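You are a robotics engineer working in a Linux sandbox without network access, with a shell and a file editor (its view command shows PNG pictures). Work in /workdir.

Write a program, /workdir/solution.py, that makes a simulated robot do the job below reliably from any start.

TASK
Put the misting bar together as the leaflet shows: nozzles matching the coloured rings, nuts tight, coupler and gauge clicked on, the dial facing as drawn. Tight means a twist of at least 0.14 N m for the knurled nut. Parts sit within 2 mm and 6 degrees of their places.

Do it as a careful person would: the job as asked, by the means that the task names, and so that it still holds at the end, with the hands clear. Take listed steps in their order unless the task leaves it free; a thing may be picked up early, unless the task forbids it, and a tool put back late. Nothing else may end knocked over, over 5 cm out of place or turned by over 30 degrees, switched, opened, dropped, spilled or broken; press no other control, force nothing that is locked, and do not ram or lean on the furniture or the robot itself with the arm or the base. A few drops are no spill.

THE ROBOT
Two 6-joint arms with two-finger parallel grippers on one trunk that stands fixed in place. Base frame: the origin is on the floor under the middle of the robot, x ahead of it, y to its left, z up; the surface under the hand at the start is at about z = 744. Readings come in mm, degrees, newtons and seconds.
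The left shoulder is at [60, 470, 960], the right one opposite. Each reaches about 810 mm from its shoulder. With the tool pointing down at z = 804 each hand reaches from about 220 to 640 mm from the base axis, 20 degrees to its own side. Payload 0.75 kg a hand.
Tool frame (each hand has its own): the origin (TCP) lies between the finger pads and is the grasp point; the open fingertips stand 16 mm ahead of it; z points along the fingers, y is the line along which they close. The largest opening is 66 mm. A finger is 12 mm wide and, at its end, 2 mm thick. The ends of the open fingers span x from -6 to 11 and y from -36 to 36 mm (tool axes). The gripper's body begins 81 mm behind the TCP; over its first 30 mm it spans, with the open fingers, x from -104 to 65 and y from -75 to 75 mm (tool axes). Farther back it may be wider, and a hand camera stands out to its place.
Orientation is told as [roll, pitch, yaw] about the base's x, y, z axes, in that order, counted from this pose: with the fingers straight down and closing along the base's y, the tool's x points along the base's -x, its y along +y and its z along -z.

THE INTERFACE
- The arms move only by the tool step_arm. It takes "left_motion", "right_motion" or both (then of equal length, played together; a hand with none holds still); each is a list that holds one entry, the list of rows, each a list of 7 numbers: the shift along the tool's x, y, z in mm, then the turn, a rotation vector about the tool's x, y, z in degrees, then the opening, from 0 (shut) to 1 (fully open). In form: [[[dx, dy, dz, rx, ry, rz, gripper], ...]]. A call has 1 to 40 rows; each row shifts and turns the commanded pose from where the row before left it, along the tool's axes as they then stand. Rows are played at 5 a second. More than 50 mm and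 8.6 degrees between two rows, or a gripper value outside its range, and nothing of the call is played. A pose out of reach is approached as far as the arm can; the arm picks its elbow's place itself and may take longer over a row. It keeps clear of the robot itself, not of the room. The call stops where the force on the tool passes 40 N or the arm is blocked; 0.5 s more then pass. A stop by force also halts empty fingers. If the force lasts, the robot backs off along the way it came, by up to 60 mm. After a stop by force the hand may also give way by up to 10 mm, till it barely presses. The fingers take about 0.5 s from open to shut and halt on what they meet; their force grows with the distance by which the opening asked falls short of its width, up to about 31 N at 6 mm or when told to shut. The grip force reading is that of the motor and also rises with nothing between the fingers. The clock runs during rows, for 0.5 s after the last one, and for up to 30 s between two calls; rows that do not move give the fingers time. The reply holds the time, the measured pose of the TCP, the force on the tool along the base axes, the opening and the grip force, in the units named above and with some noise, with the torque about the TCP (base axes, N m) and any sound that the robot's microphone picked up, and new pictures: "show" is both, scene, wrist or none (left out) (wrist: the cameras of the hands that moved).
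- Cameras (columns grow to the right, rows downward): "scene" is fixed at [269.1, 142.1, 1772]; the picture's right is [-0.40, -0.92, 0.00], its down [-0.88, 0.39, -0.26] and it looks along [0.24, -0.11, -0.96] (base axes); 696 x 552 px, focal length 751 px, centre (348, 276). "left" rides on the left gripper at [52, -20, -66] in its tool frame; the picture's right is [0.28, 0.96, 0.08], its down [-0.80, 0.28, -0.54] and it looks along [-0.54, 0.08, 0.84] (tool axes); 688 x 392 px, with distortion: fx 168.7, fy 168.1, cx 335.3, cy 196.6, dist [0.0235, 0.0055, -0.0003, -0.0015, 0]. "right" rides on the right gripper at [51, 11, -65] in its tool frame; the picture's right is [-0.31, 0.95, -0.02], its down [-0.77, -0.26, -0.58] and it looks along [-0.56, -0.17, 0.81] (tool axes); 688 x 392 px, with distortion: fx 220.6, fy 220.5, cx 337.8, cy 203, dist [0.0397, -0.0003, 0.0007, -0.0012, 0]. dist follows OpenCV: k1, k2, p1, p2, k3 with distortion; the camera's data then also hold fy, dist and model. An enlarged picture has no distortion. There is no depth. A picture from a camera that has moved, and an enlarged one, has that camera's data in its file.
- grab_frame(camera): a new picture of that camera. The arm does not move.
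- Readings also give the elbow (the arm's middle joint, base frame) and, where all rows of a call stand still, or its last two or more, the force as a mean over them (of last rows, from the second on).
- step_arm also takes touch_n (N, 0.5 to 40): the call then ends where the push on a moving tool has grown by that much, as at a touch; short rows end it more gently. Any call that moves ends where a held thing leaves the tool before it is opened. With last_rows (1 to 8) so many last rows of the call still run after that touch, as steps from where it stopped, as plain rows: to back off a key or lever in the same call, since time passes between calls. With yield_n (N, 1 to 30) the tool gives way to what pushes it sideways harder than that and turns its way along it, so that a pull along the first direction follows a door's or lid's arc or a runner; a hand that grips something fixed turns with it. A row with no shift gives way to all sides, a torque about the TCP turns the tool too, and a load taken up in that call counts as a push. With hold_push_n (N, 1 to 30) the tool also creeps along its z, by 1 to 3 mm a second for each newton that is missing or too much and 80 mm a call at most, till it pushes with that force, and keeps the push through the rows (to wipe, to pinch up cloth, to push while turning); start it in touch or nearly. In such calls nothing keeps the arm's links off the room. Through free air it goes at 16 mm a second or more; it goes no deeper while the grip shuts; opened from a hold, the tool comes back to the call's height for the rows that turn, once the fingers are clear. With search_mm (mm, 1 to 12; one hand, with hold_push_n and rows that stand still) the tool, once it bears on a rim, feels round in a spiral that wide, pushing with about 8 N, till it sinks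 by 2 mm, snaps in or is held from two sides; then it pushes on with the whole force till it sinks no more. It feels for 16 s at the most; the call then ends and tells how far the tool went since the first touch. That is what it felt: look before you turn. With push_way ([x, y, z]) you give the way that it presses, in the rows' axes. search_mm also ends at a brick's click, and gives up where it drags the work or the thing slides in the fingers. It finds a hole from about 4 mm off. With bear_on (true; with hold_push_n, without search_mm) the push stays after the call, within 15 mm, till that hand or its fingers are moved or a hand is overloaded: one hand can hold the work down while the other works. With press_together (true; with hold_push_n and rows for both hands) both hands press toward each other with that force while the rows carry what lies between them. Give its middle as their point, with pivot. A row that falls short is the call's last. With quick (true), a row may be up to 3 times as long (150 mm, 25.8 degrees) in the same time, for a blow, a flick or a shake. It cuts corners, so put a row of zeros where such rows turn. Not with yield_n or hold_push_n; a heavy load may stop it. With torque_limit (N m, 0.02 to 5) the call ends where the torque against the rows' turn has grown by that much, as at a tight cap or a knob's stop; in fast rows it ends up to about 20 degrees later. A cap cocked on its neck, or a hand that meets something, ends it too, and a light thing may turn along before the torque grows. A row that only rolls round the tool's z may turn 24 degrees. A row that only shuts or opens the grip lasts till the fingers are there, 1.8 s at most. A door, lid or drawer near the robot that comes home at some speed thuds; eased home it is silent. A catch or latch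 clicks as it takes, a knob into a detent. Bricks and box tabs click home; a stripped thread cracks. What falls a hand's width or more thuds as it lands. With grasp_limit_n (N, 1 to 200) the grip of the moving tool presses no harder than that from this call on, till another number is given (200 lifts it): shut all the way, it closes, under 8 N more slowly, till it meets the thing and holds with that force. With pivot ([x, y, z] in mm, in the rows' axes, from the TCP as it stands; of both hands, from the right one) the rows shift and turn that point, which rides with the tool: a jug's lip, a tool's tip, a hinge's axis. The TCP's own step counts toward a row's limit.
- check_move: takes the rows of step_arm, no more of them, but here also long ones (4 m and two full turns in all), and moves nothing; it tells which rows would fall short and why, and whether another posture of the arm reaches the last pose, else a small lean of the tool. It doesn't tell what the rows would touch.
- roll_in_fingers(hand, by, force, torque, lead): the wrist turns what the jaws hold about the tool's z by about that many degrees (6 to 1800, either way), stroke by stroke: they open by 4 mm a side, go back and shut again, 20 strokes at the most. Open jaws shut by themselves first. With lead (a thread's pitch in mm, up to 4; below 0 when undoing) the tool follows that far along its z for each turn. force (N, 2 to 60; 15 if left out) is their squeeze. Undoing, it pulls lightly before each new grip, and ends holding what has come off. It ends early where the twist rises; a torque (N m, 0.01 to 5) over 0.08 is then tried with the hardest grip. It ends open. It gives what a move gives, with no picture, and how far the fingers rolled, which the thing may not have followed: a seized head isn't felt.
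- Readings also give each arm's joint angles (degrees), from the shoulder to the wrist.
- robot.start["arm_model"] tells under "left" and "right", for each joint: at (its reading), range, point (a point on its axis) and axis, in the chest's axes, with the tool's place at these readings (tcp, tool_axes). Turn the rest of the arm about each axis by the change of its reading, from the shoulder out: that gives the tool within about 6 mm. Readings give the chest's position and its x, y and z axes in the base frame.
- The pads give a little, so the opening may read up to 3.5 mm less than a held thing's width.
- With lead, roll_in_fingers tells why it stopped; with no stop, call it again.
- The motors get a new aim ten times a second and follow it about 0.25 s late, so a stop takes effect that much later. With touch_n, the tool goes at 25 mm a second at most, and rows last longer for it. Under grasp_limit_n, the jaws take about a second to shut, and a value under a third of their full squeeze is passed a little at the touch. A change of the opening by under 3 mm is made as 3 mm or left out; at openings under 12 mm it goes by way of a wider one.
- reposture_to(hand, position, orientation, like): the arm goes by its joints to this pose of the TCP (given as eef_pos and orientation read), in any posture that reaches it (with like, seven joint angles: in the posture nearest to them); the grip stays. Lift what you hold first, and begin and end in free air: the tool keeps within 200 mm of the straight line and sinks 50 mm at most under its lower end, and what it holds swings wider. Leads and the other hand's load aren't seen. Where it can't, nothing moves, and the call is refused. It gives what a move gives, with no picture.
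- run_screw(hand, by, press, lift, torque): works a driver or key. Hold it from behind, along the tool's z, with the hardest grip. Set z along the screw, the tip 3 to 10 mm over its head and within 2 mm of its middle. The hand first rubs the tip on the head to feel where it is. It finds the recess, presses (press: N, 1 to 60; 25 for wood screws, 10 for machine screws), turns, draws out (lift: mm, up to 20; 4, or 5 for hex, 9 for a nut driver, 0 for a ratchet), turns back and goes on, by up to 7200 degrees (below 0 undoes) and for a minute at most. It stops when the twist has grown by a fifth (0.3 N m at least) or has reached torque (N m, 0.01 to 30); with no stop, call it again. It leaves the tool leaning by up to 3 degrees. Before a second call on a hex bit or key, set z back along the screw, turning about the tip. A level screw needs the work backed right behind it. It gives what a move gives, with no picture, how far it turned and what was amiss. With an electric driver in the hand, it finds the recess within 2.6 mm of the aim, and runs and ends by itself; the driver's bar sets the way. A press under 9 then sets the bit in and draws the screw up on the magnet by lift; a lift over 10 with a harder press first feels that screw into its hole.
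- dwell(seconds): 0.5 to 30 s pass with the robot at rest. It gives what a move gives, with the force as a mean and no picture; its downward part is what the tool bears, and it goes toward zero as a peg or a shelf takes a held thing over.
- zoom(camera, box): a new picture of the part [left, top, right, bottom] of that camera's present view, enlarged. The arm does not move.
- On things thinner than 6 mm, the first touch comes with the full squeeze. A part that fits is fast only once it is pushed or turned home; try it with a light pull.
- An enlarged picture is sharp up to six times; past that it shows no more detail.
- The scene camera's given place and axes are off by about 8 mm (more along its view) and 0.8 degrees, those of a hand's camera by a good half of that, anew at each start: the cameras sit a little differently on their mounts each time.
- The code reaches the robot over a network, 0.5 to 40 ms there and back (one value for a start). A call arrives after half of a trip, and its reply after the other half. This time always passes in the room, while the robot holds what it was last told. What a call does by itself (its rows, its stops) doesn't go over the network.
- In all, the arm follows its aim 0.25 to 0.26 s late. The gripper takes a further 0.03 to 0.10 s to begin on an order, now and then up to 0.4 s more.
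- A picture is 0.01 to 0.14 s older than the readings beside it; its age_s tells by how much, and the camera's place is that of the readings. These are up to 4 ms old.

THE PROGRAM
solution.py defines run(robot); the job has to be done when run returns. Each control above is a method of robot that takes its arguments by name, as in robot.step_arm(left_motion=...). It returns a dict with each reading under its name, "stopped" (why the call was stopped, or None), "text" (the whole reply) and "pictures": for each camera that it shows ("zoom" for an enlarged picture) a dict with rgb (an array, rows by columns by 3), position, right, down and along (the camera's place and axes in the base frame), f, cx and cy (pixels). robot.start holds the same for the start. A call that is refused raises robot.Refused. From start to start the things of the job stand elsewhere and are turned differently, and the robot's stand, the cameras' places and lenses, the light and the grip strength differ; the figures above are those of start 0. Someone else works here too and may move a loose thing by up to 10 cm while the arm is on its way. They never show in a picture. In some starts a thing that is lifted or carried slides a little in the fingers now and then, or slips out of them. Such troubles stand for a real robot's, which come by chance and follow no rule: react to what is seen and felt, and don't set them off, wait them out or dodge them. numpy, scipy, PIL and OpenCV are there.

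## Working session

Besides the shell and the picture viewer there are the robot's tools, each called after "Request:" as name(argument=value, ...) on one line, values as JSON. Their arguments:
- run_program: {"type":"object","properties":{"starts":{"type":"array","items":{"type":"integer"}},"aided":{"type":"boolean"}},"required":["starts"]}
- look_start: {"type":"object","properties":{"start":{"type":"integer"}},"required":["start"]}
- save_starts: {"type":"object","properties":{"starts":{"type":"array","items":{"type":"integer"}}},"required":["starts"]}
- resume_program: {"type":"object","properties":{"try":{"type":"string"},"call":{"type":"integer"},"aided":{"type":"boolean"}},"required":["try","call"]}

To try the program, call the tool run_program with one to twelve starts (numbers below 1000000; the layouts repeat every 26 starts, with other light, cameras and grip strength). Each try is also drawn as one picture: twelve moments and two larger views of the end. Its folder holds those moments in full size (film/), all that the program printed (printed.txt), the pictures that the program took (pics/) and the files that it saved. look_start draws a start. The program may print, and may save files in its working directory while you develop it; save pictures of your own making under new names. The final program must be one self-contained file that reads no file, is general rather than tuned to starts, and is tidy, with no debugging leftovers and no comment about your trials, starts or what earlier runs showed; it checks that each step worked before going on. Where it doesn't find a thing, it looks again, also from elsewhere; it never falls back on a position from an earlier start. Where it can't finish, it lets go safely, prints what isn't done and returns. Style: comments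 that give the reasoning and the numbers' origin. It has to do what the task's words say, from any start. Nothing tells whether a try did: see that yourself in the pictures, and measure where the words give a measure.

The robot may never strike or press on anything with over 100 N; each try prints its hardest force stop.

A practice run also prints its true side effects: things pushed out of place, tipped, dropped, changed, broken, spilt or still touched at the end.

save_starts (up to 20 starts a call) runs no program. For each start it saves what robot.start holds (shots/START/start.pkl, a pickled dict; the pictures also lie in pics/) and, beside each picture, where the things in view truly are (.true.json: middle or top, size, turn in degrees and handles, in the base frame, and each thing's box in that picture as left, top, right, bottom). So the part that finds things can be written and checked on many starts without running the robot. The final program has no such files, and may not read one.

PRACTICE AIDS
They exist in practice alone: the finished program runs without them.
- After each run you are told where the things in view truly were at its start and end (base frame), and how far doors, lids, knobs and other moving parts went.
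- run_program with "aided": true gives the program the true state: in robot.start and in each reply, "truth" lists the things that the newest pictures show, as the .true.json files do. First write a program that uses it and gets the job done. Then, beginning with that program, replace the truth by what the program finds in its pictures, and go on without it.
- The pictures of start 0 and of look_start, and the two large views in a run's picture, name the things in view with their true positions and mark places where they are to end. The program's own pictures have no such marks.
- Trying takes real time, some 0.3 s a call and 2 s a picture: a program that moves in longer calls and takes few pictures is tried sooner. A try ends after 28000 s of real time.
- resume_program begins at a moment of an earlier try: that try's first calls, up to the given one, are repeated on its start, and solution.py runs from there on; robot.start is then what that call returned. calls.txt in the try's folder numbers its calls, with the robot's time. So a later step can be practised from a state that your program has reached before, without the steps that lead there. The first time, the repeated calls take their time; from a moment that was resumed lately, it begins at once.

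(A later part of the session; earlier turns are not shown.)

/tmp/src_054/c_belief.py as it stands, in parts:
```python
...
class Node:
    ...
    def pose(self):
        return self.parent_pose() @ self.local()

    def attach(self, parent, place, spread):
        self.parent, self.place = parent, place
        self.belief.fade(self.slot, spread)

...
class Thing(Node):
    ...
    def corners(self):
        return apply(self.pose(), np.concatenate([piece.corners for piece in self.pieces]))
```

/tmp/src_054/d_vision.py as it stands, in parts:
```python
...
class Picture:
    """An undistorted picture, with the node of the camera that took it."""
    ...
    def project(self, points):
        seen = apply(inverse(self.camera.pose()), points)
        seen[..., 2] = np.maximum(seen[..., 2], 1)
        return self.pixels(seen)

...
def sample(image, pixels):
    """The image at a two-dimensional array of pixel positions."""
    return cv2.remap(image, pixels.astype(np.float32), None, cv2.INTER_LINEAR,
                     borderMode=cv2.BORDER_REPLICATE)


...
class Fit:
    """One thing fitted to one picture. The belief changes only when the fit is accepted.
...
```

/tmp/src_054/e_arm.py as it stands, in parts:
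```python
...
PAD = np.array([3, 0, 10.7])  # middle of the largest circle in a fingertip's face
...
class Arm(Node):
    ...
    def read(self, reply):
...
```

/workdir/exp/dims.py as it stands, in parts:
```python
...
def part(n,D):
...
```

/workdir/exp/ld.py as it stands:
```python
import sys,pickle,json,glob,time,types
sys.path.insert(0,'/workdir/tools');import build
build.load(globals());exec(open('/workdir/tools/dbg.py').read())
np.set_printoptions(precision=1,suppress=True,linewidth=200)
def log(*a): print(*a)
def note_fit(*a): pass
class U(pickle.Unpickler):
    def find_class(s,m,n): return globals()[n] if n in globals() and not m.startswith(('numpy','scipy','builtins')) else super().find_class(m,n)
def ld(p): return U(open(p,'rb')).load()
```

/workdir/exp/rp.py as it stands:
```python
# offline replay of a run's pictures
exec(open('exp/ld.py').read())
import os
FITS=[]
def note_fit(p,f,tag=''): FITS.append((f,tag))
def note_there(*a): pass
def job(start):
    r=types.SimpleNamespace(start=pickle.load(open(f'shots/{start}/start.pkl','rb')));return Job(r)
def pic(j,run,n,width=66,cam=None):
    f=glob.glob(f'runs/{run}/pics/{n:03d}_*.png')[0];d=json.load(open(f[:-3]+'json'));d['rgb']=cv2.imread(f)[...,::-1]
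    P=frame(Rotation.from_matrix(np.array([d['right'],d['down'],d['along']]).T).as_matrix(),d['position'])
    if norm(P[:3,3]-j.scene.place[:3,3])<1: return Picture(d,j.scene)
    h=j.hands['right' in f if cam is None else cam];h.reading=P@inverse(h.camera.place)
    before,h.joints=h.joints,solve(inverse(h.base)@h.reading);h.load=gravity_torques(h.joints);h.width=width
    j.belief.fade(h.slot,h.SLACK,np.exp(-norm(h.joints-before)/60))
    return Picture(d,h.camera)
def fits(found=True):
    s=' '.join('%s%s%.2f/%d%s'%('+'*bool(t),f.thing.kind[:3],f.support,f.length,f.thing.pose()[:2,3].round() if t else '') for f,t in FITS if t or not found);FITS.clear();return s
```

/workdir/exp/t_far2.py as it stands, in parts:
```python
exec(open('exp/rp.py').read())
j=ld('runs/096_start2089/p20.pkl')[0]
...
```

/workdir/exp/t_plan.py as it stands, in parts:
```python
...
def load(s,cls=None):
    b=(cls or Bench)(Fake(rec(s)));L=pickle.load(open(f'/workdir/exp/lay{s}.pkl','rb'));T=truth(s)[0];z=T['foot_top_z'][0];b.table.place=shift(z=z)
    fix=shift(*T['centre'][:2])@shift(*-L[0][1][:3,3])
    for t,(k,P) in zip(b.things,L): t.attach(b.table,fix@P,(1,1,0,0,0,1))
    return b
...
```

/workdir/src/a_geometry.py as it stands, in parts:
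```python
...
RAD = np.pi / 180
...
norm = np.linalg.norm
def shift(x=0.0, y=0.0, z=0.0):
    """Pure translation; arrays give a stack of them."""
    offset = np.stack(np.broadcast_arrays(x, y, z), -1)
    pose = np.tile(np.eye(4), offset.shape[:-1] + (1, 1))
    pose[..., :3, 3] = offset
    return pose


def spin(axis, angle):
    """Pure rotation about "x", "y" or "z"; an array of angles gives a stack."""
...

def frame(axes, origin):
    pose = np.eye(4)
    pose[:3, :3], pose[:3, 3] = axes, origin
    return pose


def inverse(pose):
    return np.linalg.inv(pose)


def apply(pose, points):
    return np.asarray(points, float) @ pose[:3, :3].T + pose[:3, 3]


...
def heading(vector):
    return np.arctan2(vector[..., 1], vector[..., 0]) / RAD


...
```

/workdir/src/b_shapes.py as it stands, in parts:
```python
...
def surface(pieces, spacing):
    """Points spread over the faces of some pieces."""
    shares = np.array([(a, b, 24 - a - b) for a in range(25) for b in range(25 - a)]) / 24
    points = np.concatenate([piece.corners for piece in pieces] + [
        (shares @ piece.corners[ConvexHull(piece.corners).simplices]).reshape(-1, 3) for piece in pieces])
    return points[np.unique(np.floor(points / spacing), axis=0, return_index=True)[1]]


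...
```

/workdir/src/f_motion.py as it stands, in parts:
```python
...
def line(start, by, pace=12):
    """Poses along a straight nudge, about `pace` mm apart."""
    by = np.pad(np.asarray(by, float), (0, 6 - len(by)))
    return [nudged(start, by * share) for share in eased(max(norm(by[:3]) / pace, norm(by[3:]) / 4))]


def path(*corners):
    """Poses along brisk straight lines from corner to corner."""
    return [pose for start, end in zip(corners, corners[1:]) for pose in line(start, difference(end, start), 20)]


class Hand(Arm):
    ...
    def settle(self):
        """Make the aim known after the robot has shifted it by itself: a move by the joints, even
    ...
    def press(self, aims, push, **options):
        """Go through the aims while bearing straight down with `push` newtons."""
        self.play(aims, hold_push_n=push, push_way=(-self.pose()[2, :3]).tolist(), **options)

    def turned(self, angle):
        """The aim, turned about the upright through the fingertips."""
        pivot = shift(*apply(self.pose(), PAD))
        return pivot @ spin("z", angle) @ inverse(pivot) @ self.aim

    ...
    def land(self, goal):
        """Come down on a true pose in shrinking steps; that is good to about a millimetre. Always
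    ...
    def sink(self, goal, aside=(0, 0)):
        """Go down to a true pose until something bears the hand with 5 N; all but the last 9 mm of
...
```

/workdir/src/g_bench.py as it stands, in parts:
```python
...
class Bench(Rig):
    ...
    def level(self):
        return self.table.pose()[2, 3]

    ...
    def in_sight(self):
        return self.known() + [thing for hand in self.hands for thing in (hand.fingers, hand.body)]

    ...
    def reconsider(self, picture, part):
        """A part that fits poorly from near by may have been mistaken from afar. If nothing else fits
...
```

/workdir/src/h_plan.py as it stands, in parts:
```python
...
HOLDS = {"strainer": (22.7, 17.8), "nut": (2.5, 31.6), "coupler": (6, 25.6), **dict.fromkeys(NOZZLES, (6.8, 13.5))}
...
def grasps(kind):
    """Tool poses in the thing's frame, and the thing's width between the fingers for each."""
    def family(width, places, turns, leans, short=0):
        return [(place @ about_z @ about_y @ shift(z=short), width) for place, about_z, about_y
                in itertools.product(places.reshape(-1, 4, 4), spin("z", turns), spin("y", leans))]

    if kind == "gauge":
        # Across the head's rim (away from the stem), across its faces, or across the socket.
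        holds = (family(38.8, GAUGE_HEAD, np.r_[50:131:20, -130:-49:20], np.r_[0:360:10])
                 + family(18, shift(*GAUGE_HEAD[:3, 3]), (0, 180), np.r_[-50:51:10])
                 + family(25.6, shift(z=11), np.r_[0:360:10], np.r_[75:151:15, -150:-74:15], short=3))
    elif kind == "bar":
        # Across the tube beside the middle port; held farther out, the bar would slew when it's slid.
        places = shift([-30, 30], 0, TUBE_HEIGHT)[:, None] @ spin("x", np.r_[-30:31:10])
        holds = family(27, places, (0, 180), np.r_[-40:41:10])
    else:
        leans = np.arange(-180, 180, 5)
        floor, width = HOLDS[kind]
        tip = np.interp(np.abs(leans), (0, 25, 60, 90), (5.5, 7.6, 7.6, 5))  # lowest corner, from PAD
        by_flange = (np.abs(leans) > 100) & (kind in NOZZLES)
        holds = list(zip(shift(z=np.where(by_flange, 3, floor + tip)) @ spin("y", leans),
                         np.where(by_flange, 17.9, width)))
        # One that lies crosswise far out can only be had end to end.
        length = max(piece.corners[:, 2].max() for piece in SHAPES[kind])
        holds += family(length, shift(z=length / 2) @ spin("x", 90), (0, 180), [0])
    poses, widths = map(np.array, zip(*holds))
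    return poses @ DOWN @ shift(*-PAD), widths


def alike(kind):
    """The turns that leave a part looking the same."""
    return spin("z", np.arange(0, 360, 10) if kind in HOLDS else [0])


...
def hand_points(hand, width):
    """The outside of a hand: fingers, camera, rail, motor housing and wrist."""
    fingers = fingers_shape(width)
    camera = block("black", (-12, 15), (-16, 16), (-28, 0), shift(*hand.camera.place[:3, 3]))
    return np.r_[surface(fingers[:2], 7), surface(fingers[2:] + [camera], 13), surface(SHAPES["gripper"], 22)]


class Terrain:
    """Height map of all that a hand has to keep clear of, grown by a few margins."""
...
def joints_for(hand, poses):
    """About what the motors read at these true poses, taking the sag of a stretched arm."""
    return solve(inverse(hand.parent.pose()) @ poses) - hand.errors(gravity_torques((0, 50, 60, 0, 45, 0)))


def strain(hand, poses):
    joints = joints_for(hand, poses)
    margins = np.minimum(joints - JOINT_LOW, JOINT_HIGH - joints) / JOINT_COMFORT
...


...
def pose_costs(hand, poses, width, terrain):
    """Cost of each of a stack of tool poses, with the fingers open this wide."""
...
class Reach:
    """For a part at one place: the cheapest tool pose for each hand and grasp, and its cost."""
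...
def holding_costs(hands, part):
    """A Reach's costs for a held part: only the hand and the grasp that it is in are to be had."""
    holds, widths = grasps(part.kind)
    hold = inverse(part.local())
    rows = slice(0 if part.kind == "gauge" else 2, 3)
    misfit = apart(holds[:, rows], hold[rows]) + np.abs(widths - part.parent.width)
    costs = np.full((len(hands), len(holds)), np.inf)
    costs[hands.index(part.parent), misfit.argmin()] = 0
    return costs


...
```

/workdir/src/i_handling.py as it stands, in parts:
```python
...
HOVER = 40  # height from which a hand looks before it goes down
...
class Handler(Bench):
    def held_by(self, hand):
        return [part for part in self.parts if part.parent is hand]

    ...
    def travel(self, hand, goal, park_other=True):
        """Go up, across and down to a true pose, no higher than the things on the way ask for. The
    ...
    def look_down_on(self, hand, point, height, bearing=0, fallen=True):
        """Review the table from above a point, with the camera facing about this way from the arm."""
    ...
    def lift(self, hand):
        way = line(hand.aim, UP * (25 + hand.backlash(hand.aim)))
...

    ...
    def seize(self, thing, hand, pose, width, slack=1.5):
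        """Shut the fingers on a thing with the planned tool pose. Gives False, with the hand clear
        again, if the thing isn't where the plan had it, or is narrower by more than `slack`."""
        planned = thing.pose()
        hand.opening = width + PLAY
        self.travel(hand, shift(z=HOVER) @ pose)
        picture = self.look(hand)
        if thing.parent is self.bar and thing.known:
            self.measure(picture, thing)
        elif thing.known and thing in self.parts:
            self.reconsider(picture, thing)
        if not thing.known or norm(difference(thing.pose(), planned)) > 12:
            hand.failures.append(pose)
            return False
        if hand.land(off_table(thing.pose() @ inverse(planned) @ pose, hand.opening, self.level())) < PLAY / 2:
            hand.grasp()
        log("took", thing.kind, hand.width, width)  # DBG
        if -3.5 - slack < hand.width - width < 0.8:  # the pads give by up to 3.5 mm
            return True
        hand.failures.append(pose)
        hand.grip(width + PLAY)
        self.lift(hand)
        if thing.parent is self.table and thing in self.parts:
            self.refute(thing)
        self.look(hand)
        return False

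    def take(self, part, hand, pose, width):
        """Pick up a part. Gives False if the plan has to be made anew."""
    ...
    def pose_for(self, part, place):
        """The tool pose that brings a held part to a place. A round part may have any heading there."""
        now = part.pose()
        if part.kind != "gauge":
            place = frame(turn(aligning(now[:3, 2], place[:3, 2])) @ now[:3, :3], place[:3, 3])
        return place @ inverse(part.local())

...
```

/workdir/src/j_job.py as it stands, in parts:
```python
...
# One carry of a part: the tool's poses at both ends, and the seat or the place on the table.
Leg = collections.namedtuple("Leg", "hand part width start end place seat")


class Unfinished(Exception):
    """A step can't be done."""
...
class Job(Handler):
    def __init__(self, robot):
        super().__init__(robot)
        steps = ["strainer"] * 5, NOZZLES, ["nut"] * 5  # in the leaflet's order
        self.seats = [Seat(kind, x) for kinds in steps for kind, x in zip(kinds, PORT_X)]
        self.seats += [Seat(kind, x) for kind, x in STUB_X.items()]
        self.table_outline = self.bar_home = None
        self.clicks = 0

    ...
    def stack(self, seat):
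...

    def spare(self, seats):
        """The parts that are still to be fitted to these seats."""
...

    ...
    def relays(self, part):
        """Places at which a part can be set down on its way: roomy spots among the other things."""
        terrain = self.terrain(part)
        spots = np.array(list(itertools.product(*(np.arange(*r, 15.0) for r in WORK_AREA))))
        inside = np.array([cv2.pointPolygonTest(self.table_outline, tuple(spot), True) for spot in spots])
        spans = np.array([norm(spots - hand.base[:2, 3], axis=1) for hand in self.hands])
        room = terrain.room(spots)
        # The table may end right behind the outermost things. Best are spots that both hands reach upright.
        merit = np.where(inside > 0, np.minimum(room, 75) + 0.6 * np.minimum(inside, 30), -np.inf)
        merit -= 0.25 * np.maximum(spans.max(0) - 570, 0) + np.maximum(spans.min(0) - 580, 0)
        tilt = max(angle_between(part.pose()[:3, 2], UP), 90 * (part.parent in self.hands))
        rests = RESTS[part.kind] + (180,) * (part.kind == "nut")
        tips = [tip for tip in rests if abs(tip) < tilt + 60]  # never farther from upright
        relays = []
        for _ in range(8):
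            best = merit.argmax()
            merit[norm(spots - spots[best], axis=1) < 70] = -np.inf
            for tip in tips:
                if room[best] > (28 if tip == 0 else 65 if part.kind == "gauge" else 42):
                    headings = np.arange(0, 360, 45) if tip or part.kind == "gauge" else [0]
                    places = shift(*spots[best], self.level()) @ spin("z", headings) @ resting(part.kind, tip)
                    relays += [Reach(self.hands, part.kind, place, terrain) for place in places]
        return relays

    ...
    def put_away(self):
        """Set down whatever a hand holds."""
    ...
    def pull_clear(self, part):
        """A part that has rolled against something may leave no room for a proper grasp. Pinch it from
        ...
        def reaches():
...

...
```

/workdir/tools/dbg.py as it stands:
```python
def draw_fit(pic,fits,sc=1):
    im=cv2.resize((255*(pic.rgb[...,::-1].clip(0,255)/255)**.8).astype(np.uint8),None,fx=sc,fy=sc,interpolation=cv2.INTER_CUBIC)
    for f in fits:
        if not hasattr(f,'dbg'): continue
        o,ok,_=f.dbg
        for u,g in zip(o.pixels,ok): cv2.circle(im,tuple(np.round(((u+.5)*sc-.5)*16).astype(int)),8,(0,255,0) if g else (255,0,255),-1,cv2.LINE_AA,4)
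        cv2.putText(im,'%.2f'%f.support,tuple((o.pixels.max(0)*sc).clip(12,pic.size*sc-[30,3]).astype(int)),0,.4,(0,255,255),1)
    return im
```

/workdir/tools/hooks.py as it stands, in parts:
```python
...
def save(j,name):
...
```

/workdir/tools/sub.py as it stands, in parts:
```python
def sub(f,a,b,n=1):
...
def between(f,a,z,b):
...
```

```bash
cd /workdir; cat tools/sub.py; cat exp/upto_nuts.py; sed -n 1,18p tools/hooks.py | cut -c1-200; python3 - <<'E'
import json,glob
for f in glob.glob('shots/23/**/*.true.json',recursive=True):
    J=json.load(open(f));L=J if isinstance(J,list) else J['things']
    for t in L:
        if 'holder' in t['name']: print(t)
E
grep -n "def pull_clear" -A22 src/j_job.py; grep -n "def bring" -A14 src/j_job.py; grep -n "def put_away" -A12 src/j_job.py; grep -n "def take" -A14 src/i_handling.py; grep -n "def set_down" -A16 src/i_handling.py
```

```text
def sub(f,a,b,n=1):
    import glob
    if len(f)==1: f=glob.glob(f'/workdir/src/{f}_*.py')[0]
    s=open(f).read();assert a in s,(f,a);open(f,'w').write(s.replace(a,b,n))
def between(f,a,z,b):
    import glob
    if len(f)==1: f=glob.glob(f'/workdir/src/{f}_*.py')[0]
    s=open(f).read();i=s.index(a);j=s.index(z,i+1) if z else len(s);open(f,'w').write(s[:i]+b+s[j:])
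def _stop(self,seat): raise Unfinished('test ends')
Job.screw=_stop
_run=run
def run(robot):
    import io
    with contextlib.redirect_stdout(io.StringIO()) as s: _run(robot)
    print(s.getvalue().split('\n')[0])
import pickle,time,sys,types,traceback
np.set_printoptions(precision=1,suppress=True,linewidth=220)
_L=open('log.txt','w');NC=[0];_F=[];LAST=[None]
def flush():
    if _F:
        fs=_F[:];_F.clear();p=fs[0][0]
        print(NC[0],'  see',p.camera.name,' '.join('%s%s%.2f/%d'%('+'*bool(t),f.thing.kind[:3],f.support,f.length) for _,f,t in fs if f.length>5),file=_L)
        cv2.imwrite(f'd{NC[0]:04d}.jpg',draw_fit(p,[f for _,f,t in fs]))
def log(*a): flush();print(NC[0],*[('%.2f'%x if isinstance(x,float) else x) for x in a],file=_L,flush=True)
def note_fit(p,f,tag=''): _F.append((p,f,tag))
def note_call(rig,c,r):
    flush();NC[0]+=1;LAST[0]=r
    ex=' | '.join(l for l in r['text'].split('\n') if l.strip() and 'joints allow' not in l and 'stops so far' not in l and not l.startswith(('left_','right_','chest','time_s')))
    if c not in('zoom','grab_frame') and (r['stopped'] or ex): log('TEXT',c,ex[:400])
def _mod():
    m=sys.modules.setdefault(Rig.__module__,types.ModuleType(Rig.__module__));m.__dict__.update({k:v for k,v in globals().items() if isinstance(v,type)})
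def save(j,name):
    r=j.robot;j.robot=None;_mod();pickle.dump((j,NC[0]),open(name+'.pkl','wb'));j.robot=r;log('SAVED',name)
202:    def pull_clear(self, part):
203-        """A part that has rolled against something may leave no room for a proper grasp. Pinch it from
204-        any side, as if it were a nut, and draw it into the open. Gives whether that was tried."""
205-        if part.parent is not self.table or any(map(self.held_by, self.hands)):
206-            return False
207-        middle, ways, room = part.corners().mean(0)[:2], ring(0, 25), self.terrain(part).room
208-        way = ways[room(middle + ways).argmax()]
209-        reach = Reach(self.hands, "nut", shift(*middle + way / 5, self.level()), self.terrain())
210-        if room(middle) > 20 or np.isinf(reach.costs.min()) or np.isfinite(self.reach(part).costs.min()):
211-            return False
212-        hand, pose, width = reach.best()
213-        log("PULL", part.kind, middle, way, hand.side, reach.costs.min())  # DBG
214-        if self.seize(part, hand, pose, width, slack=22):  # a strainer's mesh is so much thinner
215-            hand.press(line(hand.aim, way, 3), 3)
216-            part.parent = None
217-            self.release(hand)
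218-            self.look(hand)
219-        return True
220-
221-    def insert(self, hand, part, pose, seat):
222-        """Lower the held part into its seat and let go of it. If it doesn't go in, it stays held."""
223-        entry, enough = ENTRY[seat.step]
224-        below = self.stack(seat)
289:    def bring(self, seats):
290-        """Get a part one leg nearer to one of these empty seats."""
291-        if not any(part.known for part in self.spare(seats)):
292-            raise Unfinished(f"no {seats[0].kind} was found")
293-        leg = self.plan(seats)
294-        if not leg:
295-            if not any(map(self.pull_clear, self.spare(seats))):
296-                self.make_room(lambda: self.pairing(seats)[-1].min(), f"a {seats[0].kind} is out of reach")
297-        elif leg.start is None or self.take(leg.part, leg.hand, leg.start, leg.width):
298-            if leg.seat:
299-                self.insert(leg.hand, leg.part, leg.end, leg.seat)
300-            else:
301-                self.set_down(leg.hand, leg.part, leg.end, leg.place)
302-        elif leg.part.parent is self.bar:  # groping for it there would upset the parts beneath
303-            leg.part.parent = None
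163:    def put_away(self):
164-        """Set down whatever a hand holds."""
165-        for hand in self.hands:
166-            for part in self.held_by(hand):
167-                holding = holding_costs(self.hands, part)
168-                stops = [stop for stop in self.relays(part) if np.isfinite((stop.costs + holding).min())]
169-                if stops:
170-                    stop = min(stops, key=lambda stop: (stop.costs + holding).min() - RELAY_COST * stop.place[2, 2])
171-                    self.set_down(hand, part, stop.best(holding)[1], stop.place)
172-
173-    def make_room(self, cost, trouble):
174-        """The bar may shield a part from a leaning hand, or stand too far out. Slide it, no farther
175-        than it takes to bring down the given cost function."""
147:    def take(self, part, hand, pose, width):
148-        """Pick up a part. Gives False if the plan has to be made anew."""
149-        hold = inverse(part.pose()) @ pose
150-        if not self.seize(part, hand, pose, width):
151-            return False
152-        held = inverse(hand.pose()) @ part.pose()
153-        part.attach(hand, shift(y=-apply(held @ hold, PAD)[1]) @ held, (0.8, 0.4, 0.8, 1.5, 2, 1.5))
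154-        self.lift(hand)
155-        return True
156-
157-    def check_hold(self, hand, part):
158-        """Measure how a part sits in the fingers. Gives False if it is clearly not as it should be."""
159-        picture = self.close_up(hand, part)
160-        there = self.measure(picture, part, slide=SLIDES[0]) or self.measure(picture, part, slide=SLIDES[1])
161-        if there and part.kind == "nut" and self.upside_down(picture, part):
174:    def set_down(self, hand, part, pose, place):
175-        """Put the held part on the table."""
176-        self.travel(hand, shift(z=HOVER) @ pose)
177-        self.look(hand)
178-        self.check_hold(hand, part)
179-        goal = off_table(self.pose_for(part, place), hand.width, self.level())
180-        hand.land(shift(z=6) @ goal)
181-        hand.sink(goal)
182-        x, y, _ = part.pose()[:3, 3] - place[:3, 3]
183-        lies = place[2, 2] < 0.9
184-        part.attach(self.table, shift(x, y, -self.level()) @ place, (2, 2, 0.5 * lies, 2 * lies, 2 * lies, 5))
185-        self.let_go(hand)
186-        self.look(hand)
187-
188-    @contextlib.contextmanager
189-    def guarded(self):
190-        """After a stop: note a part that has gone from the fingers, and get the hands free."""
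```

```bash
cd /workdir && grep -h -o '{"name": "strainer holder"[^}]*}' -r shots --include=*.true.json | head -2; python3 - <<'E'
import sys;sys.path.insert(0,'tools')
from sub import *
sub('h','''        holds = family(27, places, (0, 180), np.r_[-40:41:10])
''','''        holds = family(27, places, (0, 180), np.r_[-40:41:10])
    elif kind == "rack":
        holds = family(44, shift(z=11), [0], np.r_[-45:46:5])  # across its middle, where it balances
''')
sub('h','''    """The turns that leave a part looking the same."""
    return spin("z", np.arange(0, 360, 10) if kind in HOLDS else [0])''','''    """The turns that leave a thing looking the same."""
    return spin("z", np.arange(0, 360, 10 if kind in HOLDS else 180 if kind == "rack" else 360))''')
sub('h','''slice(0 if part.kind == "gauge" else 2, 3)''','''slice(2 if part.kind in HOLDS else 0, 3)''')
sub('i','''        return [part for part in self.parts if part.parent is hand]''','''        return [thing for thing in self.things if thing.parent is hand]''')
sub('i','''        if part.kind != "gauge":
            place = frame''','''        if part.kind in HOLDS:
            place = frame''')
sub('i','''            self.reconsider(picture, thing)
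''','''            self.reconsider(picture, thing)
        elif thing.known and thing is self.rack:  # its place is only needed exactly now
            thing.attach(self.table, Fit(picture, thing, self.in_sight()).place(), (3, 3, 0, 0, 0, 2))
''')
sub('j','''        self.table_outline = self.bar_home = None''','''        self.table_outline = self.bar_home = self.rack_home = None''')
sub('j','''        """Places at which a part can be set down on its way: roomy spots among the other things."""
        terrain = self.terrain(part)
''','''        """Places at which a part can be set down on its way: roomy spots among the other things.
        The rack only goes back to where it stood."""
        terrain = self.terrain(part)
        if part is self.rack:
            return [Reach(self.hands, "rack", self.rack_home, terrain)]
''')
sub('j','''    def insert(self, hand, part, pose, seat):''','''    def sweeps(self, part, taking):
        """Ways to sweep a part along with the rack's side: the cost, the numbers of the hand and the
        grasp, the tool pose to begin from, and the shift."""
        terrain, outside = self.terrain(part, self.rack), surface(self.rack.pieces, 8)
        spot = shift(*part.corners().mean(0)[:2], self.level())
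        for angle, side in itertools.product(range(-90, 91, 5), (-1, 1)):
            # The rack comes down 15 mm clear of a nut, with its end 20 mm beyond the nut's middle.
            place = spot @ spin("z", angle) @ shift(-80, -53 * side)
            start = Reach(self.hands, "rack", place, terrain)
            for length in (60, 90, 120) if np.isfinite((taking + start.costs).min()) else ():
                pushed, by = np.outer((length, length + 15), side * place[:2, 1])
                costs = taking + start.costs + [pose_costs(hand, shift(*by) @ poses, 44, terrain)
                                                for hand, poses in zip(self.hands, start.poses)]
                crowding = terrain.crowding(shift(*np.outer(by, np.linspace(0, 1, 5)), z=1) @ place, outside)
                fetching = Reach(self.hands, part.kind, shift(*pushed) @ part.pose(), terrain).costs
                choice = np.unravel_index(costs.argmin(), costs.shape)
                yield costs.min() + crowding.max() + fetching.min() + length / 30, choice, start.poses[choice], by

    def rake(self, part):
        """A part beyond the reach of both arms is swept nearer with the empty rack, which sticks out
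        100 mm from the fingers. Gives whether that was tried."""
        if part.parent is not self.table or not self.rack.known or any(map(self.held_by, self.hands)):
            return False
        if np.isfinite(Reach(self.hands, part.kind, part.pose(), Terrain(self.level(), [])).costs.min()):
            return False
        self.look_down_on(self.hands[int(part.pose()[1, 3] < 0)], part.pose()[:3, 3], 200)
        if not (part.known and self.rack.known):  # from near by it was something else
            return True
        taking = Reach(self.hands, "rack", self.rack.pose(), self.terrain())
        sweeps = [sweep for sweep in self.sweeps(part, taking.costs) if np.isfinite(sweep[0])]
        if not sweeps:
            return False
        _, choice, start, by = min(sweeps, key=lambda sweep: sweep[0])
        hand, self.rack_home = self.hands[choice[0]], self.rack.pose()
        log("RAKE", part.kind, _, hand.side, start[:3, 3], by)  # DBG
        if self.take(self.rack, hand, taking.poses[choice], taking.widths[0]):
            self.travel(hand, shift(z=HOVER) @ start)
            if hand.land(shift(z=6) @ start) < 10 and hand.sink(start) < 6:
                part.parent = None
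                hand.press(line(hand.aim, by, 4), 3)
                hand.settle()
            self.lift(hand)
            self.put_away()
        return True

    def insert(self, hand, part, pose, seat):''')
sub('j','''            if not any(map(self.pull_clear, self.spare(seats))):''','''            if not any(self.pull_clear(part) or self.rake(part) for part in self.spare(seats)):''')
E
cat > exp/t_rake.py <<'E'
exec(open('exp/ld.py').read())
for f in ('prep','p20'):
    j=ld(f'runs/070_start2025/{f}.pkl')[0]
    nut=max([p for p in j.parts if p.kind=='nut' and p.known],key=lambda p:p.pose()[0,3])
    print(f,j.level(),nut.pose()[:3,3],j.rack.pose()[:3,3],heading(j.rack.pose()[:3,0]))
    t=time.time();taking=Reach(j.hands,'rack',j.rack.pose(),j.terrain());print(taking.costs[0])
    S=sorted([s for s in j.sweeps(nut,taking.costs) if np.isfinite(s[0])],key=lambda s:s[0]);print(len(S),time.time()-t)
    for c,ch,p,by in S[:6]: print(round(c,1),ch,p[:3,3],by,joints_for(j.hands[ch[0]],p),joints_for(j.hands[ch[0]],shift(*by)@p))
E
python3 exp/t_rake.py
```

```text
prep 735.3585288744563 [702.3  17.6 735.4] [420.6 525.7 735.4] 74.53486234375951
[1.7 2.  1.6 1.4 1.3 1.2 0.5 0.4 1.  1.  1.  2.4 3.1 3.2 2.7 2.8 3.  3.8 inf]
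0 0.4825930595397949
p20 735.0756386833561 [702.3  18.4 735.1] [419.9 526.1 735.1] 74.53486234375951
[1.5 1.2 1.  1.  0.8 1.2 1.1 1.  0.4 0.4 1.  3.  2.5 2.6 3.3 2.8 3.  3.2 inf]
0 0.46030735969543457
```

```bash
cd /workdir && cat > exp/t_rake2.py <<'E'
exec(open('exp/ld.py').read())
j=ld(f'runs/070_start2025/p20.pkl')[0]
nut=max([p for p in j.parts if p.kind=='nut' and p.known],key=lambda p:p.pose()[0,3])
print([(p.kind,*p.pose()[:2,3].round()) for p in j.things if p.parent is j.table])
terrain, outside = j.terrain(nut, j.rack), surface(j.rack.pieces, 8)
spot = shift(*nut.corners().mean(0)[:2], j.level())
for angle in (-45,-35,-30,-25,-15):
    place = spot @ spin("z", angle) @ shift(-80, 53)
    st=Reach(j.hands,'rack',place,terrain);h=j.hands[0]
    P=place@alike('rack')[:,None]@grasps('rack')[0]
    print(angle,norm(place[:2,3]-h.base[:2,3]).round(),st.costs[0],terrain.crowding(shift(z=1)@place[None],outside))
    for a,g in((0,0),(0,1),(0,-2),(0,-1),(1,0),(1,-1)): print('   ',a,g,joints_for(h,P[a,g]),strain(h,P[a,g]),terrain.crowding(P[a,g][None],hand_points(h,58)))
E
python3 exp/t_rake2.py
```

```text
[('bar', np.float64(541.0), np.float64(345.0)), ('leaflet', np.float64(713.0), np.float64(288.0)), ('rack', np.float64(420.0), np.float64(526.0)), ('gauge', np.float64(643.0), np.float64(191.0)), ('coupler', np.float64(684.0), np.float64(312.0)), ('nut', np.float64(305.0), np.float64(378.0)), ('nut', np.float64(348.0), np.float64(238.0)), ('nut', np.float64(426.0), np.float64(27.0)), ('nut', np.float64(537.0), np.float64(40.0)), ('nut', np.float64(702.0), np.float64(18.0))]
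-45 718.0 [4.1 inf inf inf inf inf inf inf inf inf inf inf inf inf inf inf inf inf inf] [inf]
    0 0 [-26.7  68.9  44.  -29.4  27.1  45.3] 2.6930344540034588 [0.4]
    0 1 [-27.1  71.9  35.2 -19.   36.2  34.9] inf [0.4]
    0 -2 [-32.8  77.2  21.9  10.6 120.   18.1] inf [inf]
    0 -1 [-33.   77.9  21.9  11.8 124.1  18.5] inf [inf]
    1 0 [ -33.    77.7   21.9   11.9  124.4 -161.4] inf [inf]
    1 -1 [ -26.5   68.2   46.3  -31.2   25.9 -132.5] 2.0455424168664185 [inf]
-35 707.0 [inf 3.2 inf inf inf inf inf inf inf inf inf inf inf inf inf inf inf inf inf] [inf]
    0 0 [-30.4  64.2  53.9 -11.3  17.6  19.5] 0.5784417559245048 [inf]
    0 1 [-30.5  66.2  47.1  -5.9  27.2  14.1] 1.4271531661693524 [1.]
    0 -2 [-32.1  77.2  21.9   3.8 120.9   7.6] inf [inf]
    0 -1 [-32.1  78.   21.9   4.2 125.1   7.8] inf [inf]
    1 0 [ -32.1   77.7   21.9    4.2  125.4 -172.2] inf [inf]
    1 -1 [ -30.3   63.7   55.7  -12.5   16.2 -159.2] 1.0145570133262307 [inf]
-30 702.0 [inf inf 6.6 inf inf inf inf inf inf inf inf inf inf inf inf inf inf inf inf] [inf]
    0 0 [-32.4  63.   56.4   6.2  15.8  -2.3] 0.5532771892421273 [inf]
    0 1 [-32.3  64.8  50.    4.   25.4  -0.1] 0.7663851016648636 [inf]
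    0 -2 [-31.7  77.2  21.9   0.4 121.    2.3] inf [inf]
    0 -1 [-31.7  78.   21.9   0.3 125.2   2.3] inf [inf]
    1 0 [-31.7  77.7  21.9   0.3 125.4 182.3] inf [inf]
    1 -1 [-32.4  62.6  58.2   6.7  14.4 177.2] inf [inf]
-25 698.0 [inf inf inf inf inf inf inf inf inf inf inf inf inf inf inf inf inf inf inf] [inf]
    0 0 [-34.5  62.3  57.7  24.5  16.6 -25. ] 0.41110771742035046 [inf]
    0 1 [-34.3  64.   51.6  14.6  25.5 -15.1] 0.5102962117555854 [inf]
    0 -2 [-31.4  77.2  21.9  -3.1 120.7  -3. ] inf [inf]
    0 -1 [-31.3  78.   21.9  -3.7 124.9  -3.2] inf [inf]
    1 0 [-31.3  77.8  21.9  -3.7 125.2 176.7] inf [inf]
    1 -1 [-34.5  62.   59.4  26.7  15.4 152.7] 0.7204586403844483 [inf]
-15 692.0 [4.1 1.8 3.3 inf inf inf inf inf inf inf inf inf inf inf inf inf 4.2 4.1 inf] [inf]
    0 0 [-38.7  62.8  56.8  45.2  24.1 -54.5] 0.07196848929657665 [3.]
    0 1 [-38.1  64.3  51.   30.9  30.4 -40.2] 0.6034338893207875 [0.4]
    0 -2 [-30.8  77.3  21.9  -9.9 119.4 -13.6] inf [inf]
    0 -1 [-30.6  78.1  21.9 -11.4 123.4 -14. ] inf [inf]
    1 0 [-30.7  77.8  21.9 -11.5 123.7 165.8] inf [inf]
    1 -1 [-38.9  62.5  58.3  47.5  23.3 122.9] 0.022163397647490746 [inf]
```

```bash
cd /workdir; cat > exp/t_rake3.py <<'E'
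exec(open('exp/rp.py').read())
out=[]
for s in (23,75):
    j=job(s);d=j.robot.start['pictures']['scene'];p=Picture(d,j.scene)
    T=[t for t in json.load(open(glob.glob(f'shots/{s}/pics/*scene.true.json')[0]))['things'] if t.get('centre') and ('nut' in t['name'] or 'nozzle' in t['name'])] if 0 else None
    J=json.load(open(glob.glob(f'shots/{s}/pics/*scene.true.json')[0]));L=J if isinstance(J,list) else J['things']
    lev=[t['centre'][2] for t in L if 'nut' in t['name']][0]-11
    xs,ys=np.meshgrid(np.arange(860,230,-1.),np.arange(330,-330,-1.),indexing='ij')
    im=sample(p.rgb,p.project(np.stack([xs,ys,0*xs+lev],-1))).astype(np.uint8).copy()
    for t in L:
        c=t.get('centre')
        if c: cv2.circle(im,(int(330-c[1]),int(860-c[0])),3,(255,0,255),-1)
    for x in range(300,860,100): cv2.putText(im,str(x),(0,860-x),0,.4,(255,255,0))
    for y in range(-300,301,100): cv2.putText(im,str(y),(330-y,12),0,.4,(255,255,0))
    out.append(im)
cv2.imwrite('v/a.png',np.hstack(out)[...,::-1])
j=ld(f'runs/070_start2025/p20.pkl')[0];print(apply(j.leaflet.pose(),[(0,-208,0),(0,208,0)]))
E
rm -f v/a.png; python3 exp/t_rake3.py
```

```text
[[728.1  80.8 735.1]
 [698.2 495.7 735.1]]
```

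View /workdir/v/a.png

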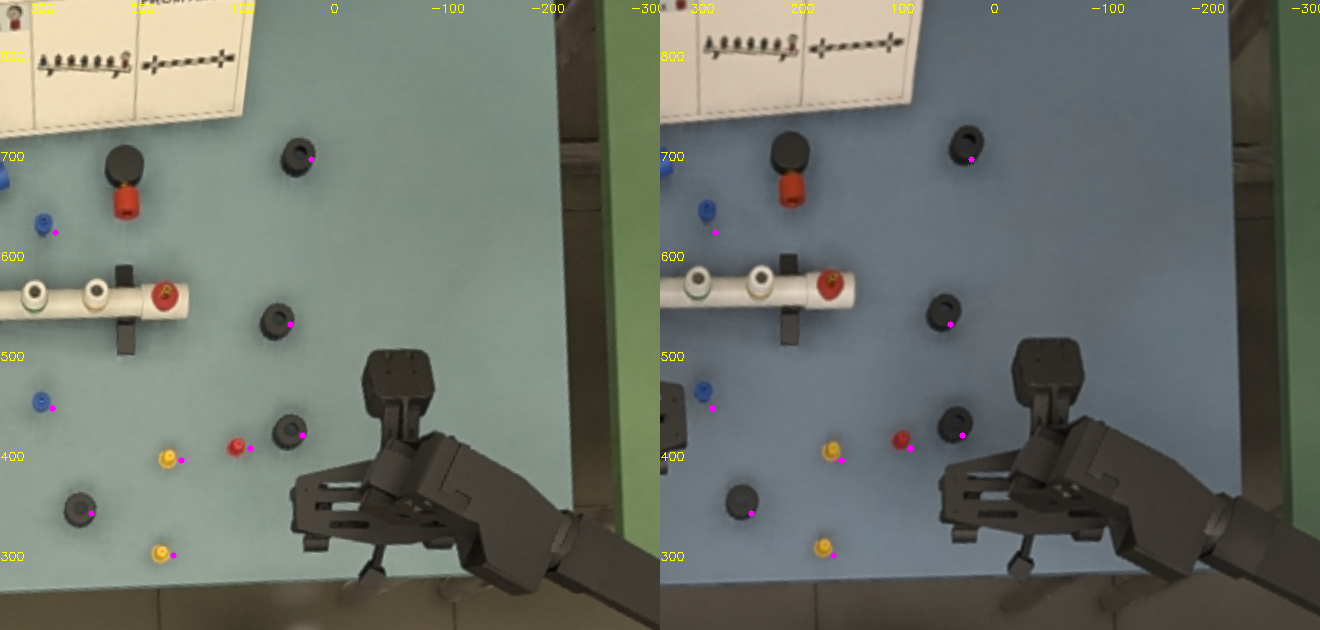

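```bash
cd /workdir && python3 - <<'E'
import sys;sys.path.insert(0,'tools')
from sub import *
between('j','    def sweeps(self','    def rake(self','''    def sweeps(self, part, taking):
        """Ways to sweep a part along an arc with the rack's side, as with a wiper. For each: its cost,
        the numbers of the hand and the grasp, the tool pose to begin from, and the motions from there."""
        terrain, outside = self.terrain(part, self.rack), surface(self.rack.pieces, 8)
        spot = shift(*part.corners().mean(0)[:2], self.level())
        for along, side in itertools.product(spot @ spin("z", np.arange(-90, 91, 5)), (-1, 1)):
            # The rack comes down 15 mm clear of a nut, with its end 18 mm beyond the nut's middle.
            place = along @ shift(-82, -53 * side)
            start = Reach(self.hands, "rack", place, terrain)
            if np.isinf((taking + start.costs).min()):
                continue
            for radius, length in itertools.product((150, 300, 700), (80, 120, 160)):
                pivot = along @ shift(-radius)
                arc = pivot @ spin("z", side * np.arange(0, length + 1, 5) / radius / RAD) @ inverse(pivot)
                costs = taking + start.costs + [pose_costs(hand, arc[8::8, None] @ poses, 44, terrain).max(0)
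                                                for hand, poses in zip(self.hands, start.poses)]
                cost = costs.min() + terrain.crowding(shift(z=1) @ arc @ place, outside).max() + length / 30
                if np.isfinite(cost):
                    cost += Reach(self.hands, part.kind, arc[-4] @ part.pose(), terrain).costs.min()
                    choice = np.unravel_index(costs.argmin(), costs.shape)
                    yield cost, choice, start.poses[choice], arc

''')
sub('j','_, choice, start, by = min','_, choice, start, arc = min')
sub('j','start[:3, 3], by)  # DBG','start[:3, 3], (arc[-4] @ part.pose())[:2, 3])  # DBG')
sub('j','''                hand.press(line(hand.aim, by, 4), 3)
                hand.settle()''','''                hand.press(arc @ hand.aim, 3)
                hand.settle()''')
sub('j','''        self.look_down_on(self.hands[int(part.pose()[1, 3] < 0)], part''','''        save(self, "rake")  # DBG
        self.look_down_on(self.hands[int(part.pose()[1, 3] < 0)], part''')
E
cat > exp/t_rake.py <<'E'
exec(open('exp/ld.py').read())
for dx in (0,10,18,-6):
    j=ld(f'runs/070_start2025/p20.pkl')[0]
    nut=max([p for p in j.parts if p.kind=='nut' and p.known],key=lambda p:p.pose()[0,3])
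    for p in j.parts:
        if p.kind=='nut' and p is not nut: p.parent=None
    j.leaflet.place=shift(dx)@j.leaflet.place
    t=time.time();taking=Reach(j.hands,'rack',j.rack.pose(),j.terrain())
    S=sorted([s for s in j.sweeps(nut,taking.costs) if np.isfinite(s[0])],key=lambda s:s[0]);print('leaflet +',dx,len(S),time.time()-t)
    for c,ch,p,arc in S[:4]: print(round(c,1),*ch,p[:3,3],(arc[-4]@nut.pose())[:2,3],joints_for(j.hands[ch[0]],p),joints_for(j.hands[ch[0]],arc[-1]@p))
E
python3 exp/t_rake.py; python3 - <<'E'
exec(open('/workdir/exp/ld.py').read())
import collections
D=collections.defaultdict(list)
for f in sorted(glob.glob('/workdir/runs/0[6-9]*/prep.pkl')):
    try: j=ld(f)[0]
    except Exception as e: continue
    s=int(f.split('start')[1].split('/')[0])
    if j.leaflet.known and j.bar.known:
        B=j.bar.pose();B=B if B[1,0]<0 else B@spin('z',180)
        D[s%26].append(np.r_[apply(inverse(B)@j.leaflet.pose(),(0,0,0))[:2]].round())
for k in sorted(D)[-8:]: print(k,*D[k])
E
```

```text
leaflet + 0 0 0.5443713665008545
leaflet + 10 0 0.4887223243713379
leaflet + 18 0 0.48885345458984375
leaflet + -6 0 0.49163222312927246
18 [106. 157.] [113. 174.] [113. 174.] [114. 173.]
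19 [-143.  100.] [-146.   99.]
20 [  4. 157.] [ 10. 159.] [ 11. 158.] [ 10. 159.] [  4. 160.]
21 [ 11. 126.] [-30. 153.] [-25. 152.] [-25. 152.] [-25. 152.]
22 [ 44. 133.] [ 48. 137.] [ 48. 137.]
23 [ 62. 183.] [ 59. 164.] [ 62. 183.] [ 60. 164.]
24 [ 59. 165.] [ 66. 171.] [ 60. 168.] [ 71. 182.]
25 [ 38. 159.] [ 39. 157.] [ 44. 176.] [ 47. 174.] [ 38. 169.]
```

```bash
cd /workdir && cat > exp/t_rake2.py <<'E'
exec(open('exp/ld.py').read())
j=ld(f'runs/070_start2025/p20.pkl')[0]
nut=max([p for p in j.parts if p.kind=='nut' and p.known],key=lambda p:p.pose()[0,3])
for p in j.parts:
    if p.kind=='nut' and p is not nut: p.parent=None
j.leaflet.place=shift(15)@j.leaflet.place
terrain, outside = j.terrain(nut, j.rack), surface(j.rack.pieces, 8)
spot = shift(*nut.corners().mean(0)[:2], j.level());h=j.hands[0]
for off in (0,20,35):
  for angle in (-25,-20,-15,-10,-5,0,5,10):
    place = spot @ spin("z", angle) @ shift(-82, 53)
    P=place@shift(-off)@grasps('rack')[0][:3]
    print(off,angle,terrain.crowding(shift(z=1)@place[None],outside),strain(h,P),terrain.crowding(P,hand_points(h,58)),joints_for(h,P[0]))
E
python3 exp/t_rake2.py; cat src/b_shapes.py | grep -n leaflet
```

```text
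0 -25 [inf] [0.4 0.4 1.9] [inf inf inf] [-34.5  61.9  58.7  25.3  16.2 -25.8]
0 -20 [inf] [0.2 0.3 1.7] [inf inf inf] [-36.6  61.9  58.7  38.7  19.3 -43.7]
0 -15 [inf] [0.  0.5 1.9] [3.  0.4 0.4] [-38.8  62.4  57.6  46.   23.8 -55.5]
0 -10 [0.4] [0.2 0.8 2.7] [3.  0.4 0. ] [-40.8  63.5  55.3  49.3  29.1 -63.1]
0 -5 [0.] [0.6 1.7 inf] [inf 1.  0.4] [-42.8  65.2  51.5  50.2  35.  -68. ]
0 0 [0.] [ 2. inf inf] [inf  3.  3.] [-44.6  67.8  46.1  49.7  41.5 -71.1]
0 5 [0.] [inf inf inf] [3.  0.4 0. ] [-46.3  71.6  38.1  48.2  48.9 -72.6]
0 10 [0.] [inf inf inf] [0. 0. 0.] [-47.8  78.5  23.8  45.7  58.5 -71.5]
20 -25 [inf] [0.9 0.1 0.1] [inf inf inf] [-34.9  58.   67.1  35.   12.4 -36. ]
20 -20 [inf] [0.4 0.  0.1] [inf inf inf] [-37.3  58.1  66.9  49.   16.4 -54.9]
20 -15 [inf] [0.  0.  0.2] [inf 3.  0.4] [-39.6  58.7  65.6  54.6  21.5 -65.3]
20 -10 [0.4] [0.  0.  0.4] [inf inf  3.] [-41.9  59.8  63.1  56.1  27.2 -71.3]
20 -5 [0.] [0.  0.2 0.9] [inf inf inf] [-44.1  61.6  59.3  55.5  33.3 -75. ]
20 0 [0.] [0.3 0.9 2.2] [1. 1. 1.] [-46.   64.1  54.   53.8  39.9 -77.3]
20 5 [0.] [1.8 3.1 inf] [0. 0. 0.] [-47.8  67.5  46.6  51.6  47.1 -78.4]
20 10 [0.] [inf inf inf] [0. 0. 0.] [-49.4  72.8  35.7  48.9  55.4 -78.1]
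35 -25 [inf] [inf 0.3 0. ] [inf inf inf] [-35.1  55.4  72.7  45.8  10.1 -47.2]
35 -20 [inf] [0.6 0.1 0. ] [inf 3.  0.4] [-37.7  55.6  72.4  58.3  14.9 -64.7]
35 -15 [inf] [0.1 0.  0. ] [inf inf inf] [-40.3  56.2  70.9  61.5  20.4 -73. ]
35 -10 [0.4] [0. 0. 0.] [inf inf inf] [-42.8  57.4  68.3  61.1  26.3 -77.4]
35 -5 [0.] [0.  0.  0.1] [inf inf inf] [-45.1  59.2  64.4  59.2  32.5 -80.1]
35 0 [0.] [0.  0.2 0.7] [0.4 1.  1. ] [-47.2  61.7  59.   56.6  39.1 -81.6]
35 5 [0.] [0.6 1.2 2.5] [0. 0. 0.] [-49.1  65.1  51.7  53.7  46.2 -82.3]
35 10 [0.] [inf inf inf] [0. 0. 0.] [-50.7  69.9  41.6  50.6  54.3 -81.9]
34:RING_COLOURS = ("red", "yellow", "green", "green", "yellow")  # leaflet, from the blue end
94:    "leaflet": [block("white", (0, 2), (-208, 208), (z, z + 25), LEAFLET_LEAN) for z in range(0, 300, 25)],
```

```bash
cd /workdir && cat >> exp/t_rake2.py <<'E'
print('---')
for angle in (-10,-5):
    along=spot@spin('z',angle);place=along@shift(-82,53);P=place@grasps('rack')[0][1]
    for radius in (150,300,700):
        pivot=along@shift(-radius);arc=pivot@spin('z',-np.arange(0,161,20)/radius/RAD)@inverse(pivot)
        print(angle,radius,strain(h,arc@P),terrain.crowding(arc@P,hand_points(h,44)),terrain.crowding(shift(z=1)@arc@place,outside),np.array([Reach(j.hands,'nut',a@nut.pose(),terrain).costs.min() for a in arc]))
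print(Reach(j.hands,'rack',j.rack.pose(),j.terrain()).costs[0])
E
python3 exp/t_rake2.py | sed -n '/---/,$p'
```

```text
---
-10 150 [0.8 1.1 1.8 3.2 inf inf inf inf inf] [0.4 0.  0.  0.  0.  0.  0.  0.  0. ] [0.4 0.4 1.  0.4 0.  0.  0.  0.  0. ] [inf inf inf inf inf 2.6 1.3 0.8 0.5]
-10 300 [0.8 1.6 2.8 inf inf inf inf inf inf] [0.4 0.4 0.  0.  0.  0.  0.  0.  0. ] [0.4 0.  0.  0.  0.  0.  0.  0.  0. ] [inf inf inf inf inf 3.4 1.7 0.9 0.6]
-10 700 [0.8 2.1 inf inf inf inf inf inf inf] [0.4 0.4 0.4 0.4 0.  0.  0.  0.  0. ] [0.4 0.  0.  0.  0.  0.  0.  0.  0. ] [inf inf inf inf inf inf 2.4 1.3 0.8]
-5 150 [1.7 2.  2.7 inf inf inf inf inf inf] [1.  0.4 0.  0.  0.  0.  0.  0.  0. ] [0. 0. 0. 0. 0. 0. 0. 0. 0.] [inf inf inf inf inf 3.  1.4 0.8 0.6]
-5 300 [1.7 3.1 inf inf inf inf inf inf inf] [1.  1.  0.4 0.  0.  0.  0.  0.  0. ] [0. 0. 0. 0. 0. 0. 0. 0. 0.] [inf inf inf inf inf inf 2.2 1.2 0.8]
-5 700 [1.7 inf inf inf inf inf inf inf inf] [1.  1.  0.4 0.  0.  0.  0.  0.  0. ] [0. 0. 0. 0. 0. 0. 0. 0. 0.] [inf inf inf inf inf inf 3.2 1.8 1.2]
[1.5 1.2 1.  1.  0.8 1.2 1.1 1.  0.4 0.4 1.  3.  2.5 2.6 3.3 2.8 3.  3.2 inf]
```

```bash
cd /workdir && python3 - <<'E'
import sys;sys.path.insert(0,'tools')
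from sub import *
sub('a','''def frame(axes, origin):''','''def swivel(point, angle):
    """Rotation about the upright through a point."""
    return shift(*point) @ spin("z", angle) @ shift(*-point)


def frame(axes, origin):''')
sub('f','''        pivot = shift(*apply(self.pose(), PAD))
        return pivot @ spin("z", angle) @ inverse(pivot) @ self.aim''','''        return swivel(apply(self.pose(), PAD), angle) @ self.aim''')
between('j','    def sweeps(self','    def insert(self','''    def sweeps(self, part):
        """The ways in which a hand can sweep a part toward the other arm with the rack's side. The rack
        comes down wherever there is room, turns to point away from the shoulder and swings round that."""
        terrain, outside = self.terrain(part, self.rack), surface(self.rack.pieces, 8)
        spot = shift(*part.corners().mean(0)[:2], self.level())
        for hand, side in zip(self.hands, (-1, 1)):
            taking, shoulder = Reach([hand], "rack", self.rack.pose(), self.terrain()), hand.base[:3, 3]
            # It begins 15 mm clear of a nut, with its end 18 mm beyond the nut's middle.
            for place in spot @ spin("z", np.arange(-60, 61, 2.5)) @ shift(-82, -53 * side):
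                start = Reach([hand], "rack", place, terrain)
                slant = max(side * (heading(place[:3, 3] - shoulder) - heading(place[:3, 0])), 0)
                turns = swivel(apply(place, (0, 38 * side, 0)), side * np.arange(0, slant + 1, 3))
                for angle in (4, 6, 8) if np.isfinite(start.costs.min()) else ():
                    moves = np.r_[turns, swivel(shoulder, side * np.arange(0, angle, 0.4)) @ turns[-1]]
                    costs = taking.costs[0] + pose_costs(hand, moves[:, None] @ start.poses[0], 44, terrain).max(0)
                    cost = costs.min() + terrain.crowding(shift(z=1) @ moves @ place, outside).max() + angle / 2
                    cost += Reach(self.hands, part.kind, moves[-4] @ part.pose(), terrain).costs.min()
                    if np.isfinite(cost):
                        yield Sweep(cost, hand, taking.poses[0, costs.argmin()], start.poses[0, costs.argmin()], moves)

    def rake(self, part):
        """Far out between the arms lies a wedge that neither reaches. A part there is swept out of it
        with the empty rack, which sticks out 100 mm from the fingers. Gives whether that was tried."""
        if part.parent is not self.table or not self.rack.known or any(map(self.held_by, self.hands)):
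            return False
        if np.isfinite(Reach(self.hands, part.kind, part.pose(), Terrain(self.level(), [])).costs.min()):
            return False
        save(self, "rake")  # DBG
        self.look_down_on(self.hands[int(part.pose()[1, 3] < 0)], part.pose()[:3, 3], 200)
        if not (part.known and self.rack.known):  # from near by it was something else
            return True
        sweep = min(self.sweeps(part), key=lambda sweep: sweep.cost, default=None)
        if not sweep:
            return False
        hand, self.rack_home = sweep.hand, self.rack.pose()
        log("RAKE", part.kind, sweep.cost, hand.side, sweep.start[:3, 3], (sweep.moves[-4] @ part.pose())[:2, 3])  # DBG
        if self.take(self.rack, hand, sweep.taking, 44):
            self.travel(hand, shift(z=HOVER) @ sweep.start)
            if hand.land(shift(z=6) @ sweep.start) < 10 and hand.sink(sweep.start) < 6:
                part.parent = None
                hand.press(sweep.moves @ hand.aim, 3)
                hand.settle()
            self.lift(hand)
            self.put_away()
        return True

''')
sub('j','''Leg = collections.namedtuple("Leg", "hand part width start end place seat")
''','''Leg = collections.namedtuple("Leg", "hand part width start end place seat")
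# One stroke with the rack: the tool's poses for taking it and for setting it on, and the moves from there.
Sweep = collections.namedtuple("Sweep", "cost hand taking start moves")
''')
E
cat > exp/t_rake.py <<'E'
exec(open('exp/ld.py').read())
for dx,dz in ((0,0),(10,0),(18,0),(-6,0),(10,-4),(10,12)):
    j=ld(f'runs/070_start2025/p20.pkl')[0]
    nut=max([p for p in j.parts if p.kind=='nut' and p.known],key=lambda p:p.pose()[0,3])
    for p in j.parts:
        if p.kind=='nut' and p is not nut: p.parent=None
    j.leaflet.place=shift(dx)@j.leaflet.place;j.table.place=shift(z=dz)@j.table.place
    t=time.time()
    S=sorted(j.sweeps(nut),key=lambda s:s[0]);print('leaflet +',dx,dz,len(S),time.time()-t)
    for c,h,tk,p,arc in S[:3]: print(round(c,1),h.side,heading(p[:3,2]).round(),p[:3,3],(arc[-4]@nut.pose())[:2,3],joints_for(h,p),joints_for(h,arc[-1]@p))
E
python3 exp/t_rake.py
```

```text
leaflet + 0 0 0 0.6452867984771729
leaflet + 10 0 0 0.5948216915130615
leaflet + 18 0 1 0.5674622058868408
17.5 left -40.0 [670.  114.7 756.2] [647.9 -50.3] [-28.7  67.8  43.7 -14.2  30.2  26.4] [-36.3  67.8  43.6 -14.2  30.2  26.4]
leaflet + -6 0 0 0.5669338703155518
leaflet + 10 -4 0 0.5190138816833496
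leaflet + 10 12 0 0.6529138088226318
```

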